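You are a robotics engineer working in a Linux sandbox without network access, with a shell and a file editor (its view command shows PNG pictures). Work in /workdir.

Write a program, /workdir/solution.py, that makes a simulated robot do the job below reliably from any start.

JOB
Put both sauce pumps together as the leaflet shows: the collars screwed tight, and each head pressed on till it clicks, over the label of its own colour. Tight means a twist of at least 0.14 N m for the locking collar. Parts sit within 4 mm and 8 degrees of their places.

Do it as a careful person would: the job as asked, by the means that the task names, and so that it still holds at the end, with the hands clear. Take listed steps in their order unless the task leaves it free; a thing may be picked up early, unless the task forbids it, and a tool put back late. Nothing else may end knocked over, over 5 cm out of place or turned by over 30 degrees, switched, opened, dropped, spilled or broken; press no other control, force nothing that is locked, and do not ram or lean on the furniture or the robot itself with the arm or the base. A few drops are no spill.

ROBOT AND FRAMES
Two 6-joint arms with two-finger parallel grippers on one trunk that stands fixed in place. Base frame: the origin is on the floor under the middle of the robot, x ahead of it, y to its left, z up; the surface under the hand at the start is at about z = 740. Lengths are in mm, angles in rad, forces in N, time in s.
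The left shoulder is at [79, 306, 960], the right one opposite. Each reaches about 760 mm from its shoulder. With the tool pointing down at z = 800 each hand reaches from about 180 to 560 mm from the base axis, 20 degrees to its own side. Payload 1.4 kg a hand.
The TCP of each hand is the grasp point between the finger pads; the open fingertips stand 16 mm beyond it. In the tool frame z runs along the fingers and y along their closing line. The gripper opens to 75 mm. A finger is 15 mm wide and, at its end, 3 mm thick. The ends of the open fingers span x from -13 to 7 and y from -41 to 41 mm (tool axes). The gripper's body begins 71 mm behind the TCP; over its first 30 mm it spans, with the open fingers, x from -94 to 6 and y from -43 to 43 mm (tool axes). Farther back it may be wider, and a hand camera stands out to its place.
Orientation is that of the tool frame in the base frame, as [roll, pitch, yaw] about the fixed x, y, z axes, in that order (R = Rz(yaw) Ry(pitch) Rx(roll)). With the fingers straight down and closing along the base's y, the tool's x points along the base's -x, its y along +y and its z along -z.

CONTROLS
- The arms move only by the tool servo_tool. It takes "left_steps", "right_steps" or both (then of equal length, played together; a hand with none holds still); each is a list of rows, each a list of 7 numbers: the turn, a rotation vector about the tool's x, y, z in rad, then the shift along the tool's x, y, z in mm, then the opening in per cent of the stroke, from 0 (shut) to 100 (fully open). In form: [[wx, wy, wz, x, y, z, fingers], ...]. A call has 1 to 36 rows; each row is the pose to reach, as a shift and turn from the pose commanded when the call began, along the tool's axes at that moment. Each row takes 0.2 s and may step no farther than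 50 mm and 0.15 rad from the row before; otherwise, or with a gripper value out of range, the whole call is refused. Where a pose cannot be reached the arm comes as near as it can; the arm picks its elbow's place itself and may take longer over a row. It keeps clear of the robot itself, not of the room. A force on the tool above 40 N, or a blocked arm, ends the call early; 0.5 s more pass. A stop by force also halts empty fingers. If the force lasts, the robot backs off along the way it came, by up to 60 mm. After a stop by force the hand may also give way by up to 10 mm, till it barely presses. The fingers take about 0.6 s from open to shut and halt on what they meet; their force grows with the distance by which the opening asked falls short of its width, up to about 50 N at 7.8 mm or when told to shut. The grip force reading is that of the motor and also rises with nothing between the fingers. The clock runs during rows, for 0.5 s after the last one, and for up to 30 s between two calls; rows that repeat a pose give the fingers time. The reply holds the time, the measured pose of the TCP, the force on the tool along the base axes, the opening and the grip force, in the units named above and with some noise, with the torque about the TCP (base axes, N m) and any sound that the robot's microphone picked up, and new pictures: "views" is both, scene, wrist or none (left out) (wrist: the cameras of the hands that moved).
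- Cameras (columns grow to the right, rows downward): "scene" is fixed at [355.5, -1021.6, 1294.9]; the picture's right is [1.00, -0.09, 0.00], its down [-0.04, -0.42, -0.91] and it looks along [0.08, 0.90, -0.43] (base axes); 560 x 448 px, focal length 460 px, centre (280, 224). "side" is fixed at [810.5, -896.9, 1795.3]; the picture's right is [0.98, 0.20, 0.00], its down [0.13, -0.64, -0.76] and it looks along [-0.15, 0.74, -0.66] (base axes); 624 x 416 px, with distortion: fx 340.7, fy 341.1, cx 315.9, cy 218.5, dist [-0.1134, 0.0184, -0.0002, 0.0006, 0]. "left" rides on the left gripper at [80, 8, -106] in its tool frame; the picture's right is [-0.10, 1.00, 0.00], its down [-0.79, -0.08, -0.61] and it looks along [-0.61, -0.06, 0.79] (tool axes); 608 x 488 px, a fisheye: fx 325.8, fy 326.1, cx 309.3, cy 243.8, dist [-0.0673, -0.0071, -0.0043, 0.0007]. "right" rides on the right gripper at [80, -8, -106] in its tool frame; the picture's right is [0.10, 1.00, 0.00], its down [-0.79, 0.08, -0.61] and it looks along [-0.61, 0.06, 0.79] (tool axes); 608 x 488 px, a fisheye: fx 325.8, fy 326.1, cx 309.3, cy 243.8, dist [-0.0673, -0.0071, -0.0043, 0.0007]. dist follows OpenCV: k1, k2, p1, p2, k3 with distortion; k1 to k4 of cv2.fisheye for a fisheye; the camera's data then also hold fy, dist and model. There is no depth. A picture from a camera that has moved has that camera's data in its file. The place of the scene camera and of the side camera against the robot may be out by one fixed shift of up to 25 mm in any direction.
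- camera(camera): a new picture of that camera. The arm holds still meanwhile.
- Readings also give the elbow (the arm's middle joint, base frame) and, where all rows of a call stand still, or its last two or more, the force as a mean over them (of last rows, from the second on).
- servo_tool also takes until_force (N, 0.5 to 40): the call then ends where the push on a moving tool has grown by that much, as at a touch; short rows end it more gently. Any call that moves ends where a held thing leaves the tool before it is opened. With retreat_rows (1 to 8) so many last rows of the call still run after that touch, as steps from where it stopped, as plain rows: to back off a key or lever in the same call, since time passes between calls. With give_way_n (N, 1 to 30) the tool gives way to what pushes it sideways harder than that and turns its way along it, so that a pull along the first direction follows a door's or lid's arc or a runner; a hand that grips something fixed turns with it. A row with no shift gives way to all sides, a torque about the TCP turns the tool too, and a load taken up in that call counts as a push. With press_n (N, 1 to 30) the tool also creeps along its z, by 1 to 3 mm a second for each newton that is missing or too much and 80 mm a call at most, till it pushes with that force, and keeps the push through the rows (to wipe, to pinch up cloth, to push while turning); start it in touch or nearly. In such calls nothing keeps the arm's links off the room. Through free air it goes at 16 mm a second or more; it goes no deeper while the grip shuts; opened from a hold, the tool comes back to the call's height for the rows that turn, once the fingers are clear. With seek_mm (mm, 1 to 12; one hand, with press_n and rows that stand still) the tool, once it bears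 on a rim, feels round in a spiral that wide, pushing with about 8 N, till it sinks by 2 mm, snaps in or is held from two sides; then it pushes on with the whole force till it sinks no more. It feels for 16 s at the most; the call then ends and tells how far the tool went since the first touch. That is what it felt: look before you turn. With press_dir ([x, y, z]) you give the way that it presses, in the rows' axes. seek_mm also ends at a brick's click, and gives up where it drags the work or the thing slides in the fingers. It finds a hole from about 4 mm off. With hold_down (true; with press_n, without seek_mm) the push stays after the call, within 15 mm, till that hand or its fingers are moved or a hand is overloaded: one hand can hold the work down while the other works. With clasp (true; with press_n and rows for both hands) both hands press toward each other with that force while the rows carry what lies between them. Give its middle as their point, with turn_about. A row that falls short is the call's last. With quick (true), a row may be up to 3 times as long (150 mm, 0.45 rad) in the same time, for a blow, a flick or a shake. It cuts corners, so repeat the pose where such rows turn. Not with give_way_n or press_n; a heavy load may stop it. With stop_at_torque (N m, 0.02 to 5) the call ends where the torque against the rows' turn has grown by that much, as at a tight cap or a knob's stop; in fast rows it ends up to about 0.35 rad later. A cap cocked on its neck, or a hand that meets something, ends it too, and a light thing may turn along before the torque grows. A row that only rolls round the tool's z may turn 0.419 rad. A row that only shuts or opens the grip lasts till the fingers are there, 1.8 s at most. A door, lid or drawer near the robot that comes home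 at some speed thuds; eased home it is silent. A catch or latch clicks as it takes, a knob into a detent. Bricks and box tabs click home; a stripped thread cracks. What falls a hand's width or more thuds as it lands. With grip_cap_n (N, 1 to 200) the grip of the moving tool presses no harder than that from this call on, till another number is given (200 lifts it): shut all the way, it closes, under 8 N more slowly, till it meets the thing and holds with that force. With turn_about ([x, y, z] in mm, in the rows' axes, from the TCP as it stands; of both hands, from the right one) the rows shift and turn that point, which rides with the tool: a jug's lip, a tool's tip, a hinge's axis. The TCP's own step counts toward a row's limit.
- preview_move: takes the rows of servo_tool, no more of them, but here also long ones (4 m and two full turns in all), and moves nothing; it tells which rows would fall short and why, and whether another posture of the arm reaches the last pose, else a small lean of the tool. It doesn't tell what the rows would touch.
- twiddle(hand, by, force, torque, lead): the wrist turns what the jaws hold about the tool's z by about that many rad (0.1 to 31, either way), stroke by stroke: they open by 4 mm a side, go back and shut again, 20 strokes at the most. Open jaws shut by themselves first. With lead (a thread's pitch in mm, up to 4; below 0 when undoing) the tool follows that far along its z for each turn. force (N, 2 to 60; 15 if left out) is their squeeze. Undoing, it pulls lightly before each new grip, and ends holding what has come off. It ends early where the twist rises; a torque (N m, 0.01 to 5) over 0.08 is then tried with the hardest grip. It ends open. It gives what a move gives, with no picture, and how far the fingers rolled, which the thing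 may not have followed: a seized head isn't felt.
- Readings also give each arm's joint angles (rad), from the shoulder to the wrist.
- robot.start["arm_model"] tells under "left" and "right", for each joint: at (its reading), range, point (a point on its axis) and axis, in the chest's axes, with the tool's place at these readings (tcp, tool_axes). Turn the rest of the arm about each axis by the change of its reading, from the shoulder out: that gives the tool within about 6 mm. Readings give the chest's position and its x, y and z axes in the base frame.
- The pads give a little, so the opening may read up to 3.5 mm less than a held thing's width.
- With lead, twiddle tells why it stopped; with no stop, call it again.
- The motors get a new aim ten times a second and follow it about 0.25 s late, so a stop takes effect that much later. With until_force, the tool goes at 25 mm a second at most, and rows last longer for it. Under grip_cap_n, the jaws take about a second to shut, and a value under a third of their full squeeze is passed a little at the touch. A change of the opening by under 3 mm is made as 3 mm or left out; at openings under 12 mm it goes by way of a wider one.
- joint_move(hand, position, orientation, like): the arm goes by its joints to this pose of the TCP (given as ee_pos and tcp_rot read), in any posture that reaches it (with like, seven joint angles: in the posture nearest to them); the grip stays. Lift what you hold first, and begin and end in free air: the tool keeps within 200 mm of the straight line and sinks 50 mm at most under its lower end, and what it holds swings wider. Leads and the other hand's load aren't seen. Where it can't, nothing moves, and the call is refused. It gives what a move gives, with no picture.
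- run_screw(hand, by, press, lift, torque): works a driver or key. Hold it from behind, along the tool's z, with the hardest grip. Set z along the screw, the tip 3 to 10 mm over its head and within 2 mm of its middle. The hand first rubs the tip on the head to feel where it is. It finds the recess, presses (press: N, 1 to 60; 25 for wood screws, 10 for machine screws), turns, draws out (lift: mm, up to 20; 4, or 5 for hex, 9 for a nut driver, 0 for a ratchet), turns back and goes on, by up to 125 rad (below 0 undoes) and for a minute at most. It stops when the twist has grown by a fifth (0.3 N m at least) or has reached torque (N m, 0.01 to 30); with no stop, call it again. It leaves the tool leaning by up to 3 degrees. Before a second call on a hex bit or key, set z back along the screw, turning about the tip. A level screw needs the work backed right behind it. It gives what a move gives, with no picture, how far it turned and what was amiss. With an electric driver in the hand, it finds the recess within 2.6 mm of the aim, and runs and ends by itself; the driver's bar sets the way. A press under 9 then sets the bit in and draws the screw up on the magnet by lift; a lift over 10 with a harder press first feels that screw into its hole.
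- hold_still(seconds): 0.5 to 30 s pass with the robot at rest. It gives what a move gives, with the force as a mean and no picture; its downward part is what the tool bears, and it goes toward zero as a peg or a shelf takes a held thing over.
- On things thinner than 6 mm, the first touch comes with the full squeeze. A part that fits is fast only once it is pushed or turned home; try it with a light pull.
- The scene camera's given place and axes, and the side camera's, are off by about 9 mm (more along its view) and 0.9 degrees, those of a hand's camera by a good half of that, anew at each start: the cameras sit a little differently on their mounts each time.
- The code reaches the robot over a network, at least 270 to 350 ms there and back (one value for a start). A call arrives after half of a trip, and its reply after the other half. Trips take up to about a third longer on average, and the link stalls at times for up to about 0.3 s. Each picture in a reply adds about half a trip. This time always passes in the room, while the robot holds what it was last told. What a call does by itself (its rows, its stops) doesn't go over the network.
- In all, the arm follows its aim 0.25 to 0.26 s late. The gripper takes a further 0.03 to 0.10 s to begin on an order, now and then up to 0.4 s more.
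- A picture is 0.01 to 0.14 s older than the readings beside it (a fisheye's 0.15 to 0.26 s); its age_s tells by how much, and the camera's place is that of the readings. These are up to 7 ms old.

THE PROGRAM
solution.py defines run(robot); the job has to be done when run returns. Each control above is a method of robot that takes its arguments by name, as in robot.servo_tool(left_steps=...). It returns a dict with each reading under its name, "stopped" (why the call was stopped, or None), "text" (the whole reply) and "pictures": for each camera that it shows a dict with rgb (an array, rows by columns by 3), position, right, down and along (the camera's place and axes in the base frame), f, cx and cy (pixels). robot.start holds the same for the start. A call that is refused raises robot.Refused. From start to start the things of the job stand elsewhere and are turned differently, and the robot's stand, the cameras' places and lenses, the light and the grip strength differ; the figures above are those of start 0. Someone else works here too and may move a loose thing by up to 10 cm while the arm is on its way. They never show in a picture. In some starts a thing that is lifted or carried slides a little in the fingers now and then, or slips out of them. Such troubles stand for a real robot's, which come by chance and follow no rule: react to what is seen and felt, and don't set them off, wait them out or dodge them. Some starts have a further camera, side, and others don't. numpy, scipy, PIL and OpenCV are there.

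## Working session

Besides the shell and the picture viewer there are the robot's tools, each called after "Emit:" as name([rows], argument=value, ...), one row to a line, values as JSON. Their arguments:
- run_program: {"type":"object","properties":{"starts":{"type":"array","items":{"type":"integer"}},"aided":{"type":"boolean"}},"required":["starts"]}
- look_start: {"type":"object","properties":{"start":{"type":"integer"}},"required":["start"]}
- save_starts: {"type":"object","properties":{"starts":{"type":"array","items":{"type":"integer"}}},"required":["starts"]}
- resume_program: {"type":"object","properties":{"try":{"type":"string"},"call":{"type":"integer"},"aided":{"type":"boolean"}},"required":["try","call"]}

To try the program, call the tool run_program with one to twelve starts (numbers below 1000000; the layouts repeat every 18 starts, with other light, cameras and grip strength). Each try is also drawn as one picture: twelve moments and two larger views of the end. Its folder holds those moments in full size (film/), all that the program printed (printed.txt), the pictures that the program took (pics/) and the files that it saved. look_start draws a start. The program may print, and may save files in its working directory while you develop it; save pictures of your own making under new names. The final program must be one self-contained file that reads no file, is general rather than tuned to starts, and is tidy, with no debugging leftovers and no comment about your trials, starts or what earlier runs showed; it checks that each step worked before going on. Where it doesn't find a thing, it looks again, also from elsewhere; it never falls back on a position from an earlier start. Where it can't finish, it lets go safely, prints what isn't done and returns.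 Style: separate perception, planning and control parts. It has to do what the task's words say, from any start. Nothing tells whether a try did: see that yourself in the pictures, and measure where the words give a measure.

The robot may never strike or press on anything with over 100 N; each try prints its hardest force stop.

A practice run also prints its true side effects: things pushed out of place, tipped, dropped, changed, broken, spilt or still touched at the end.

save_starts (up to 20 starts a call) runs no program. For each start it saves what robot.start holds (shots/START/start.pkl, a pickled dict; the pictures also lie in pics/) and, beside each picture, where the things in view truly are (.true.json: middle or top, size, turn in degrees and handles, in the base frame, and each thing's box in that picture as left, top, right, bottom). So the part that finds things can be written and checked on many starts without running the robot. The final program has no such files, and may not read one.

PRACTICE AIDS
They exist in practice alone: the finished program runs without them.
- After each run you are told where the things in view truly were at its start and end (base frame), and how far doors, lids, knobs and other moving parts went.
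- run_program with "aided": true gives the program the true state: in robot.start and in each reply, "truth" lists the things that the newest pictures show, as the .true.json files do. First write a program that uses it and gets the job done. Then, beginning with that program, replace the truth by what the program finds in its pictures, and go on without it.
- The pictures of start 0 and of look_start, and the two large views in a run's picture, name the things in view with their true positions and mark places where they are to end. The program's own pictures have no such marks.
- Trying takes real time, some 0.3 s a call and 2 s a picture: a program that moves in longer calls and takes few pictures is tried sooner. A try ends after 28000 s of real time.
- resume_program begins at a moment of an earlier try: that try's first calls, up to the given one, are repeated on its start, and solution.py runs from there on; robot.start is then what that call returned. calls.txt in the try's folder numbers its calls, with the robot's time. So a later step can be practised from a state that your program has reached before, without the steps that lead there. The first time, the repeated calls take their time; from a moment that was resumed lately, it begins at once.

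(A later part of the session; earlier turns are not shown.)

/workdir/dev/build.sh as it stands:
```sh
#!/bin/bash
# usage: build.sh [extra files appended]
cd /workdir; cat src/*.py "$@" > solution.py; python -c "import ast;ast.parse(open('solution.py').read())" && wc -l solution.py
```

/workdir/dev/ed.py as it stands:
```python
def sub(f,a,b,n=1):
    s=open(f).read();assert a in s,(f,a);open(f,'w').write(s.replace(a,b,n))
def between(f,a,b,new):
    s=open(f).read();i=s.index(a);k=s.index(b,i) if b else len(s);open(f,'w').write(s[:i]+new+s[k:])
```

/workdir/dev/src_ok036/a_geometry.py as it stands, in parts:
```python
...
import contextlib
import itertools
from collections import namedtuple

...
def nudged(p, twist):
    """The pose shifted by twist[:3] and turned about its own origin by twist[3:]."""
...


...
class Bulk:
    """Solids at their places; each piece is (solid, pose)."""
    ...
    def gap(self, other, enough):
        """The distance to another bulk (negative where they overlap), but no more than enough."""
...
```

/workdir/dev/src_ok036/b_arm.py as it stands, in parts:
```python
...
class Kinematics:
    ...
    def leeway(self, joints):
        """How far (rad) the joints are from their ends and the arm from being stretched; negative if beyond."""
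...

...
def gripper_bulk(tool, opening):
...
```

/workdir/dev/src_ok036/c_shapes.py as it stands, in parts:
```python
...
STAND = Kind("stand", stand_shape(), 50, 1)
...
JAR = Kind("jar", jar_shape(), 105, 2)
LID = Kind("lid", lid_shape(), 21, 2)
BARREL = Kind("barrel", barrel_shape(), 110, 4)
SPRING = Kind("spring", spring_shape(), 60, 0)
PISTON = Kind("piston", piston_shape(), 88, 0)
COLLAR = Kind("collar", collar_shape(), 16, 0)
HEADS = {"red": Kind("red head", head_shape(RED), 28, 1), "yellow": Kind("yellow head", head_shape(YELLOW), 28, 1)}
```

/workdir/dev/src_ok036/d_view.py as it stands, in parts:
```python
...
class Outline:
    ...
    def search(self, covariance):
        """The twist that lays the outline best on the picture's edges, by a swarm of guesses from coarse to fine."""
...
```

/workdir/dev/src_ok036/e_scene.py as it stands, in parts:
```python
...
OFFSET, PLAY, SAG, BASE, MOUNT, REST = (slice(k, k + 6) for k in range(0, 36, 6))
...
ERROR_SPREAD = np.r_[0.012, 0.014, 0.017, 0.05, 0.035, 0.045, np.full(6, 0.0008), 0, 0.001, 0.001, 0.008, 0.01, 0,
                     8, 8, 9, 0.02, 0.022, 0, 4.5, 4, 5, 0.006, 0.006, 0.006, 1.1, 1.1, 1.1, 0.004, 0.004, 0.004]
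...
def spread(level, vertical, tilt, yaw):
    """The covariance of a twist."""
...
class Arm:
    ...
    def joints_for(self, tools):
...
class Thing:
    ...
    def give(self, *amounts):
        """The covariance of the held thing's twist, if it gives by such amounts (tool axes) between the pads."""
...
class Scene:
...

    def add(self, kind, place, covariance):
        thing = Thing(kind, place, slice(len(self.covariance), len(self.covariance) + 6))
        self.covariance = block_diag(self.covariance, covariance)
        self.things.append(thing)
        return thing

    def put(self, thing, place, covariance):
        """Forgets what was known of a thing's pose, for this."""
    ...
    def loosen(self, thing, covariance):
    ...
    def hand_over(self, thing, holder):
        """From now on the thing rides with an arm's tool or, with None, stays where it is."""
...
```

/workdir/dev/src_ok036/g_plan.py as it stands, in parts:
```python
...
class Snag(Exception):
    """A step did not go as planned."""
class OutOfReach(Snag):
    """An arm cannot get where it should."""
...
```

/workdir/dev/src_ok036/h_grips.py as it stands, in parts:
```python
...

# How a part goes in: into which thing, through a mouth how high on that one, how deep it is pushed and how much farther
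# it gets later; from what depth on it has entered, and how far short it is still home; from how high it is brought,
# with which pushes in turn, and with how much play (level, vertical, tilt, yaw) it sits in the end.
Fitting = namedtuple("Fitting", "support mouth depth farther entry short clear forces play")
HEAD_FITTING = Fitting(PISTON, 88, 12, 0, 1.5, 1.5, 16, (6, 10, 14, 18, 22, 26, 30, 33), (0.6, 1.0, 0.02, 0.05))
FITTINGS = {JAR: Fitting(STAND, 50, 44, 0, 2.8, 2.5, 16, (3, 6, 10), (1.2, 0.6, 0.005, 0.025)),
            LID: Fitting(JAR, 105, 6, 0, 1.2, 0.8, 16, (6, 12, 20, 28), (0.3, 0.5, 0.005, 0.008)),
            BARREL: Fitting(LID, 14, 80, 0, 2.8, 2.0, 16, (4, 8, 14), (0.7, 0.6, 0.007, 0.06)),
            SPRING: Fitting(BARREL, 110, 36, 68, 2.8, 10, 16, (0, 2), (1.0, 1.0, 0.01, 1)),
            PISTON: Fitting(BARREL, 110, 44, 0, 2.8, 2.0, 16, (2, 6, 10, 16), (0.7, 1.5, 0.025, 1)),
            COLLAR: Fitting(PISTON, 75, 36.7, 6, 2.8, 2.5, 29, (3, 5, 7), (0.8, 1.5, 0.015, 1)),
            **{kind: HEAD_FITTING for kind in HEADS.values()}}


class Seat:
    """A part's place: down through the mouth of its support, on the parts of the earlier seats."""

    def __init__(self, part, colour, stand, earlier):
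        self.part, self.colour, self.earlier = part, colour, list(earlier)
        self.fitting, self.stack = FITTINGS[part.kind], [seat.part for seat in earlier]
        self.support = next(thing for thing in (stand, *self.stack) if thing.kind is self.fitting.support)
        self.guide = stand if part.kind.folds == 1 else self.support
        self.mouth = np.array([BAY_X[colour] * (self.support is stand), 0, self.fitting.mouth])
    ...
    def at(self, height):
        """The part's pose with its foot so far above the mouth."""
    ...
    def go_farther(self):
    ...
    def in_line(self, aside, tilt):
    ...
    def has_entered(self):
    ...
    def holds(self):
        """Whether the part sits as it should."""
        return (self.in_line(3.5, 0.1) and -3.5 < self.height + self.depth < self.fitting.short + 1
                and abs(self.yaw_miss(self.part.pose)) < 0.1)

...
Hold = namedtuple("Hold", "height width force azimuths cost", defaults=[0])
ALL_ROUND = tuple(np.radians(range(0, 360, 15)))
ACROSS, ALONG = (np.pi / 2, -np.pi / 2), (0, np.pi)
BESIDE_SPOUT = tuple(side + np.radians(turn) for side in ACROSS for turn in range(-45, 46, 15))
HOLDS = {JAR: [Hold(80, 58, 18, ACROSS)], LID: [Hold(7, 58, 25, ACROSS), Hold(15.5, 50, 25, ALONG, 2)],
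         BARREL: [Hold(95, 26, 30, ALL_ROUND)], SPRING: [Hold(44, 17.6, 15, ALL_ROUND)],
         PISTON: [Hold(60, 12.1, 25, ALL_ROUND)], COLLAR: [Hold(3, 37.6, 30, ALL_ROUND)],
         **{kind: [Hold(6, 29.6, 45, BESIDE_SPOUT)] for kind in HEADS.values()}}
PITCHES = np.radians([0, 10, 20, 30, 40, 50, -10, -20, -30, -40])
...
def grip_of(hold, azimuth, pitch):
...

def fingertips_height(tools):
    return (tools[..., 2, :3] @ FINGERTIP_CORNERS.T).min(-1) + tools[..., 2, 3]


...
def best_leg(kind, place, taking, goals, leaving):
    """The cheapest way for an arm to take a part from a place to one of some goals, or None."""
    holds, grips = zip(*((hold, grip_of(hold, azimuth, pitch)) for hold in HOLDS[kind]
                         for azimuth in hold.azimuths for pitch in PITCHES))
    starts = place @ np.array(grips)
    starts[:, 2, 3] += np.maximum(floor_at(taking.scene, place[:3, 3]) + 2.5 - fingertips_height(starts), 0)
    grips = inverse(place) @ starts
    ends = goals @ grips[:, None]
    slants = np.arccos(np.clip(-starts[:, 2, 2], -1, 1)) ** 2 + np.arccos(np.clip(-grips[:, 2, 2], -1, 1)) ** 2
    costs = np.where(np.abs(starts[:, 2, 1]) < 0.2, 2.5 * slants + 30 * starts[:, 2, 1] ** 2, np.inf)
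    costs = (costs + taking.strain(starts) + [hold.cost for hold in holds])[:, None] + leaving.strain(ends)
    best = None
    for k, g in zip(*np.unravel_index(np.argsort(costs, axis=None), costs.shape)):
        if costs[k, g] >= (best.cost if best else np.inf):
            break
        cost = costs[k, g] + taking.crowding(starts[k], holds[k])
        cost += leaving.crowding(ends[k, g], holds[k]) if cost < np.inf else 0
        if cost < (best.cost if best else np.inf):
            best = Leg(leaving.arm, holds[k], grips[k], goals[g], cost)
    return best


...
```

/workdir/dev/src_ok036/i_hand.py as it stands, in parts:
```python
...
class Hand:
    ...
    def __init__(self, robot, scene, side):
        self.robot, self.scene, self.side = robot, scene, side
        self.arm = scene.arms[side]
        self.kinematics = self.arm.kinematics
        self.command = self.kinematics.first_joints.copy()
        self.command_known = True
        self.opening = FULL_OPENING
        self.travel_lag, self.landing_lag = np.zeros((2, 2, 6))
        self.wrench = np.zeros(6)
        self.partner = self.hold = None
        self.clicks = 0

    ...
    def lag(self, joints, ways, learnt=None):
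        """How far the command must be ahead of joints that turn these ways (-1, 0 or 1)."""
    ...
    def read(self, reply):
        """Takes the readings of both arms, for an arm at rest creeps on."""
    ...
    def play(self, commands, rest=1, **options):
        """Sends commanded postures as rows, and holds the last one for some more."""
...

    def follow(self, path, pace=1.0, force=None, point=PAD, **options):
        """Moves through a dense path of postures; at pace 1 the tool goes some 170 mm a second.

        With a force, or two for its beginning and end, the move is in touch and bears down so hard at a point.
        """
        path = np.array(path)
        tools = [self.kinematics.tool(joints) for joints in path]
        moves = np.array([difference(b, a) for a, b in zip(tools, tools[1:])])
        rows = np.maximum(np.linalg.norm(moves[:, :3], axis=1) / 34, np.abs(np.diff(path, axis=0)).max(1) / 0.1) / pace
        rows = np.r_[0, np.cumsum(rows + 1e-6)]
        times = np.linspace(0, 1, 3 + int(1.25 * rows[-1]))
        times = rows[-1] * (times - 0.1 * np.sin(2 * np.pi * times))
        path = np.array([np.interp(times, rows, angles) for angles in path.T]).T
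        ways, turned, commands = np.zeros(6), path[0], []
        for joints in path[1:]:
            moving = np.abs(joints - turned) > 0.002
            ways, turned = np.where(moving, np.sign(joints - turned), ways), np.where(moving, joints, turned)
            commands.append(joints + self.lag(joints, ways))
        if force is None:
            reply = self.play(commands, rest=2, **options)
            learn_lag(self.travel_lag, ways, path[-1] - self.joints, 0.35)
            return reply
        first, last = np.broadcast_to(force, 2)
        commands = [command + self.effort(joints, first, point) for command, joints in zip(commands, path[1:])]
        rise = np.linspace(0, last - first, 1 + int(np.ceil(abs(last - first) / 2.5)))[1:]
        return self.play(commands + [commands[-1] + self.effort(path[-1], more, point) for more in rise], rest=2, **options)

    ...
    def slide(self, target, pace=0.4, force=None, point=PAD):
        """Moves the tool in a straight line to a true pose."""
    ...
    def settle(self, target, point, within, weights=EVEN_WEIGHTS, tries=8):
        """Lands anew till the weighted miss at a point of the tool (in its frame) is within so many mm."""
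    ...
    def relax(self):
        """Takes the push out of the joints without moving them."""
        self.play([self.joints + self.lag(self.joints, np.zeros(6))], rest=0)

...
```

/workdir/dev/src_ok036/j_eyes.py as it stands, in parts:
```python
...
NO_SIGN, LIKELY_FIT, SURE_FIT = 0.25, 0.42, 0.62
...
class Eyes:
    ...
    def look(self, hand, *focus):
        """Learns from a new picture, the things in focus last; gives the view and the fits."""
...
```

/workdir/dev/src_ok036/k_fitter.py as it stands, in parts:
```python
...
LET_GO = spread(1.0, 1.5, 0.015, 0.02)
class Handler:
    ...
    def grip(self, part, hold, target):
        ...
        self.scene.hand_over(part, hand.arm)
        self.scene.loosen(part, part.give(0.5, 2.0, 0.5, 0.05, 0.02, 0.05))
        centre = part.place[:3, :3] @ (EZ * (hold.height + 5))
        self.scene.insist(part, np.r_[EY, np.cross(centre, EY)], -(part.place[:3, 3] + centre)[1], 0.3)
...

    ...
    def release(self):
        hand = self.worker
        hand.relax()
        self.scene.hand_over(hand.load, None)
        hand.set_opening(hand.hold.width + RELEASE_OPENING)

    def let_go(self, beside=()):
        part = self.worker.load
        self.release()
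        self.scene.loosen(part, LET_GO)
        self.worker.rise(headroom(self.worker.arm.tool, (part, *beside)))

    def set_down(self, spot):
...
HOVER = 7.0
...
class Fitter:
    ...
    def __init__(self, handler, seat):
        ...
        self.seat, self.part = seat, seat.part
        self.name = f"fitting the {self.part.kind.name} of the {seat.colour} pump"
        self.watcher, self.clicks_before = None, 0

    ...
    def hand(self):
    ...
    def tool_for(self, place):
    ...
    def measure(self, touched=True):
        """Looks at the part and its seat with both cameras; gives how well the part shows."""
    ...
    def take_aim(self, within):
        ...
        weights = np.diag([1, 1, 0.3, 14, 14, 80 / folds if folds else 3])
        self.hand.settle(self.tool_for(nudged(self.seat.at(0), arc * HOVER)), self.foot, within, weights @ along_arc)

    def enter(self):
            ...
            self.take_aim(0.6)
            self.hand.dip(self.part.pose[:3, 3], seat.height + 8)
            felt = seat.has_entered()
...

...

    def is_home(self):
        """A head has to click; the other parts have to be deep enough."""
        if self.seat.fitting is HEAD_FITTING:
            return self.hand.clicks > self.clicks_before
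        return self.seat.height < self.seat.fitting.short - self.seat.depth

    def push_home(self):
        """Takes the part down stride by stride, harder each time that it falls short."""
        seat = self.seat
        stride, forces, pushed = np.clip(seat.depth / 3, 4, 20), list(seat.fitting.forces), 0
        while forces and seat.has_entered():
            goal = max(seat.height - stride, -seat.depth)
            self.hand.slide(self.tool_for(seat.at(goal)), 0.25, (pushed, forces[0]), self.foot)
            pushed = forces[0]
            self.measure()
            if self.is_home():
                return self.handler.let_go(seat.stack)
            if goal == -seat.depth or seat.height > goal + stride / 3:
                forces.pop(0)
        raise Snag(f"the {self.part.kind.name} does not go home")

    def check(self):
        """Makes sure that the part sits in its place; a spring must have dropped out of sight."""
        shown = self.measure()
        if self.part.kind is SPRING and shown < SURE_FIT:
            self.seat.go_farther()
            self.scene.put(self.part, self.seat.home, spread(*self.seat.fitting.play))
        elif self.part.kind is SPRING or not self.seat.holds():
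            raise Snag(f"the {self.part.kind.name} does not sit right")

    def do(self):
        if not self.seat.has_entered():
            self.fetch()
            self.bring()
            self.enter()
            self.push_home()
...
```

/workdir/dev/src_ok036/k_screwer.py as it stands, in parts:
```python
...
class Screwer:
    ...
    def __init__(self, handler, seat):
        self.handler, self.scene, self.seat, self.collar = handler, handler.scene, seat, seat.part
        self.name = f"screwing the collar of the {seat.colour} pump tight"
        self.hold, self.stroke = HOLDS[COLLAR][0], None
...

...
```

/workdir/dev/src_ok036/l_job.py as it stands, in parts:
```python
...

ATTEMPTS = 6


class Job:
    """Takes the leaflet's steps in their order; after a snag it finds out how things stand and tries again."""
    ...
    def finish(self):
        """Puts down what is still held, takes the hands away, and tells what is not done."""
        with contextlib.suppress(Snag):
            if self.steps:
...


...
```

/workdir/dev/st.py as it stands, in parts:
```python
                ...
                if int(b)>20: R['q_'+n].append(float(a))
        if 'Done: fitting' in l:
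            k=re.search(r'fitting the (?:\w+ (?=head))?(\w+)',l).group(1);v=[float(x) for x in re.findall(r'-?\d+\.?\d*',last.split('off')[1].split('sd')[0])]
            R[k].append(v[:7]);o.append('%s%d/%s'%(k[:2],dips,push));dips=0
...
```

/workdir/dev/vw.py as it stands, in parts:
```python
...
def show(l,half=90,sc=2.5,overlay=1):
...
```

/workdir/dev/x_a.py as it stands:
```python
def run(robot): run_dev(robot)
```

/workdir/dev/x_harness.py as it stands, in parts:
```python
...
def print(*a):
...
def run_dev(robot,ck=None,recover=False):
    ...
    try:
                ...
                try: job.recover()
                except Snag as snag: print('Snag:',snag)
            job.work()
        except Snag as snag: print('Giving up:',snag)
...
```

```bash
cd /workdir; export OMP_NUM_THREADS=1 OPENBLAS_NUM_THREADS=1; cat > /tmp/e1.py <<'EOF'
exec(open('/workdir/dev/ed.py').read())
H='src/h_grips.py';I='src/i_hand.py';K='src/k_fitter.py';E='src/e_scene.py';L='src/l_job.py'
between(H,'# How a part goes in:','class Seat:','''# How a part goes in: into which thing, through a mouth how high on that one, how deep it is pushed and how much farther
# it gets later; how deep the first try aims, from what depth on it has entered, and how far short it is still home;
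# from how high it is brought, with which pushes in turn, and with how much play (level, vertical, tilt, yaw) it sits.
Fitting = namedtuple("Fitting", "support mouth depth farther probe entry short clear forces play")
HEAD_FITTING = Fitting(PISTON, 88, 12, 0, 15, 1.5, 1.5, 16, (8, 12, 16, 20, 24, 27, 30, 33), (0.6, 1.0, 0.02, 0.05))
FITTINGS = {JAR: Fitting(STAND, 50, 44, 0, 8, 2.8, 3.0, 16, (3, 6, 10), (1.2, 0.6, 0.005, 0.025)),
            LID: Fitting(JAR, 105, 6, 0, 8, 1.2, 1.2, 16, (6, 12, 18), (0.3, 0.5, 0.005, 0.008)),
            BARREL: Fitting(LID, 14, 80, 0, 8, 2.8, 2.0, 16, (4, 8, 14), (0.7, 0.6, 0.007, 0.06)),
            SPRING: Fitting(BARREL, 110, 36, 68, 8, 2.8, 10, 16, (0, 2), (1.0, 1.0, 0.01, 1)),
            PISTON: Fitting(BARREL, 110, 44, 0, 8, 2.8, 2.0, 16, (2, 6, 10, 16), (0.7, 1.5, 0.025, 1)),
            COLLAR: Fitting(PISTON, 75, 36.7, 6, 8, 2.8, 2.5, 29, (3, 5, 7), (0.8, 1.5, 0.015, 1)),
            **{kind: HEAD_FITTING for kind in HEADS.values()}}


''')
sub(H,'self.in_line(3.5, 0.1) and -3.5 < self.height + self.depth < self.fitting.short + 1','self.in_line(4.5, 0.1) and -4 < self.height + self.depth < self.fitting.short + 1.5')
sub(H,'''BESIDE_SPOUT = tuple(side + np.radians(turn) for side in ACROSS for turn in range(-45, 46, 15))
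''','')
sub(H,'Hold(7, 58, 25, ACROSS)','Hold(8.5, 58, 25, ACROSS)')
sub(H,'45, BESIDE_SPOUT)','45, ALL_ROUND)')
sub(H,'''def fingertips_height(tools):''','''@functools.lru_cache(maxsize=None)
def grips_for(kind):
    """All ways to take a part, each a hold and the tool's pose; the shut fingers stay clear of a head's spout."""
    spout = Bulk((solid, np.eye(4)) for solid in kind.shape.solids[2:] if kind in HEADS.values())
    grips = [(hold, grip_of(hold, azimuth, pitch)) for hold in HOLDS[kind] for azimuth in hold.azimuths for pitch in PITCHES]
    return [(hold, grip) for hold, grip in grips if gripper_bulk(grip, hold.width).gap(spout, 4) > 3]


def fingertips_height(tools):''')
sub(H,'''    holds, grips = zip(*((hold, grip_of(hold, azimuth, pitch)) for hold in HOLDS[kind]
                         for azimuth in hold.azimuths for pitch in PITCHES))
''','''    holds, grips = zip(*grips_for(kind))
''')
sub('src/a_geometry.py','import itertools\n','import functools\nimport itertools\n')
# rest noise with load
sub(E,'''    def add(self, kind, place, covariance):''','''    def unsettle(self, arm, share):
        """Allows that an arm's rest of error has changed by a share of its usual size."""
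        self.covariance[arm.slot, arm.slot][REST, REST] += np.diag((share * ERROR_SPREAD[REST]) ** 2)

    def add(self, kind, place, covariance):''')
sub(I,'''        self.wrench = np.zeros(6)
''','''        self.wrench, self.push = np.zeros(6), 0.0
''')
sub(I,'''    def follow(self, path''','''    def note_push(self, force):
        """A change of its push bends the arm in ways that its readings do not show."""
        self.scene.unsettle(self.arm, (force - self.push) / 10)
        self.push = force

    def follow(self, path''')
sub(I,'''        if force is None:
            reply =''','''        first, last = np.broadcast_to(force or 0, 2)
        self.note_push(last)
        if force is None:
            reply =''')
sub(I,'''        first, last = np.broadcast_to(force, 2)
''','')
sub(I,'''        self.play([self.joints + self.lag(self.joints, np.zeros(6))], rest=0)''','''        self.note_push(0)
        self.play([self.joints + self.lag(self.joints, np.zeros(6))], rest=0)''')
# release
sub(K,'''        hand.relax()
        self.scene.hand_over(hand.load, None)
''','''        self.scene.hand_over(hand.load, None)
        hand.relax()
''')
sub(K,'''        self.scene.loosen(part, part.give(0.5, 2.0, 0.5, 0.05, 0.02, 0.05))
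''','''        rolled = np.r_[0, 0, 0, 0.1 * part.place[:3, 2]]
        self.scene.loosen(part, part.give(0.5, 2.0, 0.5, 0.05, 0.02, 0.05) + np.outer(rolled, rolled))
''')
sub(K,'''            self.release()
            self.scene.loosen(seat.part, LET_GO)
        elif''','''            self.release()
            self.scene.loosen(seat.part, LET_GO)
            self.eyes.look(hand, seat.part)
        elif''')
sub(K,'''        self.hand.settle(self.tool_for(nudged(self.seat.at(0), arc * HOVER)), self.foot, within, weights @ along_arc)
''','''        target = self.tool_for(nudged(self.seat.at(0), arc * HOVER))
        if self.hand.kinematics.leeway(self.hand.arm.joints_for(target)) < -0.04:
            raise OutOfReach(f"the {self.part.kind.name} cannot get to its place as it is held")
        self.hand.settle(target, self.foot, within, weights @ along_arc)
''')
sub(K,'seat.height + 8)','seat.height + seat.fitting.probe)')
between(K,'    def is_home(self):','    def do(self):','''    def is_home(self):
        """A head has to click; the other parts have to be deep enough."""
        if self.seat.fitting is HEAD_FITTING:
            return self.hand.clicks > self.clicks_before
        return self.seat.height < self.seat.fitting.short - self.seat.depth

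    def push_home(self):
        """Takes the part down stride by stride, harder each time that it falls short, and lets go of it."""
        seat = self.seat
        stride, forces, pushed = np.clip(seat.depth / 3, 4, 20), list(seat.fitting.forces), 0
        while forces:
            goal = max(seat.height - stride, -seat.depth)
            self.hand.slide(self.tool_for(seat.at(goal)), 0.25, (pushed, forces[0]), self.foot)
            pushed = forces[0]
            self.measure()
            if self.is_home():
                break
            if not seat.has_entered():
                raise Snag(f"the {self.part.kind.name} is not in its mouth")
            if goal == -seat.depth or seat.height > goal + stride / 3:
                forces.pop(0)
        self.handler.let_go(seat.stack)

    def check(self):
        """Makes sure that the part sits in its place; a spring must have dropped out of sight."""
        shown = self.measure()
        if self.part.kind is SPRING and shown < SURE_FIT:
            self.seat.go_farther()
            self.scene.put(self.part, self.seat.home, spread(*self.seat.fitting.play))
        elif self.part.kind is SPRING or not self.seat.holds():
            raise Snag(f"the {self.part.kind.name} does not sit right")
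        elif self.seat.fitting is HEAD_FITTING and not self.is_home():
            raise Snag(f"the {self.part.kind.name} has not clicked")

''')
sub(K,'''f"fitting the {self.part.kind.name} of the {seat.colour} pump"''','''f"fitting the {seat.colour} pump's {self.part.kind.name.split()[-1]}"''')
sub('src/k_screwer.py','''f"screwing the collar of the {seat.colour} pump tight"''','''f"screwing the {seat.colour} pump's collar tight"''')
sub(L,'''ATTEMPTS = 6
''','''ATTEMPTS = 6
# Besides the snags that are foreseen, a poor view may upset the numerics.
TROUBLES = (Snag, ArithmeticError, LookupError, ValueError, cv2.error)
''')
sub(L,'''            except Snag as snag:
                print("Snag:", snag)''','''            except TROUBLES as trouble:
                print("Snag:", trouble)''')
s=open(L).read().replace('contextlib.suppress(Snag)','contextlib.suppress(*TROUBLES)').replace('''    except Snag as snag:
        print("Giving up:", snag)''','''    except TROUBLES as trouble:
        print("Giving up:", trouble)''');open(L,'w').write(s)
sub('dev/st.py','''        if 'Done: fitting' in l:
            k=re.search(r'fitting the (?:\\w+ (?=head))?(\\w+)',l).group(1);''','''        if 'Done: fitting' in l:
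            k=l.split()[-1];''')
EOF
python /tmp/e1.py && dev/build.sh dev/x_harness.py dev/x_a.py && cat dev/lib2.py | head -30; python dev/t34.py 0 3 5 9 12 16
```

```text
2728 solution.py
import sys,pickle,json,glob,time,os
sys.path.insert(0,'/workdir/dev')
exec(compile(''.join(open(f).read() for f in sorted(glob.glob('/workdir/src/*.py'))),'SRC','exec'))
from plot import plot,grid
np.set_printoptions(precision=2,suppress=True,linewidth=170)
exec(open('/workdir/dev/truth.py').read())
def draw(v,items,sc=1.5,box=None,gamma=0.7,text=''):
    im=(255*(v.rgb[:,:,::-1]/255.)**gamma).astype(np.uint8)
    box=box or (0,0,608,488)
    im=cv2.resize(im[box[1]:box[3],box[0]:box[2]],None,fx=sc,fy=sc,interpolation=cv2.INTER_CUBIC)
    for uv in items:
      for u in uv:
        cv2.circle(im,tuple((((u-box[:2]+.5)*sc-.5)*8).astype(int)),7 if sc>2 else 4,(0,255,0),-1,cv2.LINE_AA,3)
    cv2.putText(im,text,(3,14),0,.5,(0,255,255))
    return im
def outlines(sc,v,things=None):
    return [Outline(v,t.kind.shape,t.pose,sc.cover(v.side,t)).pixels for t in things or sc.things]
0 l10:1 r10:1 l0:1 r10:1 l10:1 r20:1 l10:1 r10:1 l10:1 r20:1 l10:1 r10:1 *r-10:1 l-20:2 7
3 l50:4 l50:5 l10:1 l40:3 l30:2 r50:4 l20:1 l30:2 l20:1 l30:2 l10:1 l20:1 l20:3 l10:1 3
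5 l10:1 r40:3 l0:1 *r10:2 l20:1 r40:4 l10:1 l30:2 l10:1 l40:3 l10:1 l20:1 r40:3 l20:1 5
9 r40:3 l40:3 r30:3 l10:1 r30:2 l30:2 r30:2 l20:1 r30:2 l10:1 l20:1 l10:1 r-30:5 *l0:1 3
12 r20:1 l20:1 r10:1 l0:0 r20:2 l10:1 r20:1 l10:1 r20:2 l10:1 l10:1 l10:1 l0:2 l-10:1 2
16 l30:2 r10:1 l10:1 r10:3 l30:2 r20:1 l20:1 r20:1 l20:1 r20:1 l10:1 r20:1 l40:3 l10:1 2
```

```bash
cd /workdir; export OMP_NUM_THREADS=1 OPENBLAS_NUM_THREADS=1; cat > /tmp/e2.py <<'EOF'
exec(open('/workdir/dev/ed.py').read())
K='src/k_fitter.py'
between(K,'    def is_home(self):','    def push_home','''    def is_deep(self):
        return self.seat.height < self.seat.fitting.short - self.seat.depth

    def is_home(self):
        """A head has to click; the other parts have to be deep enough."""
        return self.hand.clicks > self.clicks_before if self.seat.fitting is HEAD_FITTING else self.is_deep()

''')
sub(K,'and not self.is_home():\n            raise','and not (self.is_home() or self.is_deep()):\n            raise')
EOF
python /tmp/e2.py && dev/build.sh dev/x_harness.py dev/x_a.py; python -m pyflakes solution.py 2>/dev/null | head; python - <<'EOF'
exec(open('/workdir/dev/lib2.py').read())
g=grips_for(HEADS['red'])
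import collections
c=collections.defaultdict(list)
for h,p in g: c[round(-np.degrees(np.arcsin(p[2,0])))].append(round(np.degrees(np.arctan2(-p[0,1],p[1,1]))))
for k in c: print(k,c[k])
print({k.name:len(grips_for(k)) for k in HOLDS})
EOF
```

```text
2729 solution.py
0 [60, 75, 90, 105, 120, -105, -90, -75]
10 [60, 75, 90, 105, 120, -105, -90, -75]
20 [60, 75, 90, 105, 120, -120, -105, -90, -75, -60]
30 [60, 75, 90, 105, 120, -120, -105, -90, -75, -60]
-10 [60, 75, 90, 105, 120, -105, -90, -75]
-20 [60, 75, 90, 105, 120, -90]
-30 [60, 75, 90, 105, 120, -90]
-40 [60, 75, 90, 105, 120, -90]
40 [75, 90, 105, -120, -105, -90, -75, -60]
50 [75, 90, 105, -120, -105, -90, -75, -60]
{'jar': 20, 'lid': 40, 'barrel': 240, 'spring': 240, 'piston': 240, 'collar': 240, 'red head': 78, 'yellow head': 78}
```

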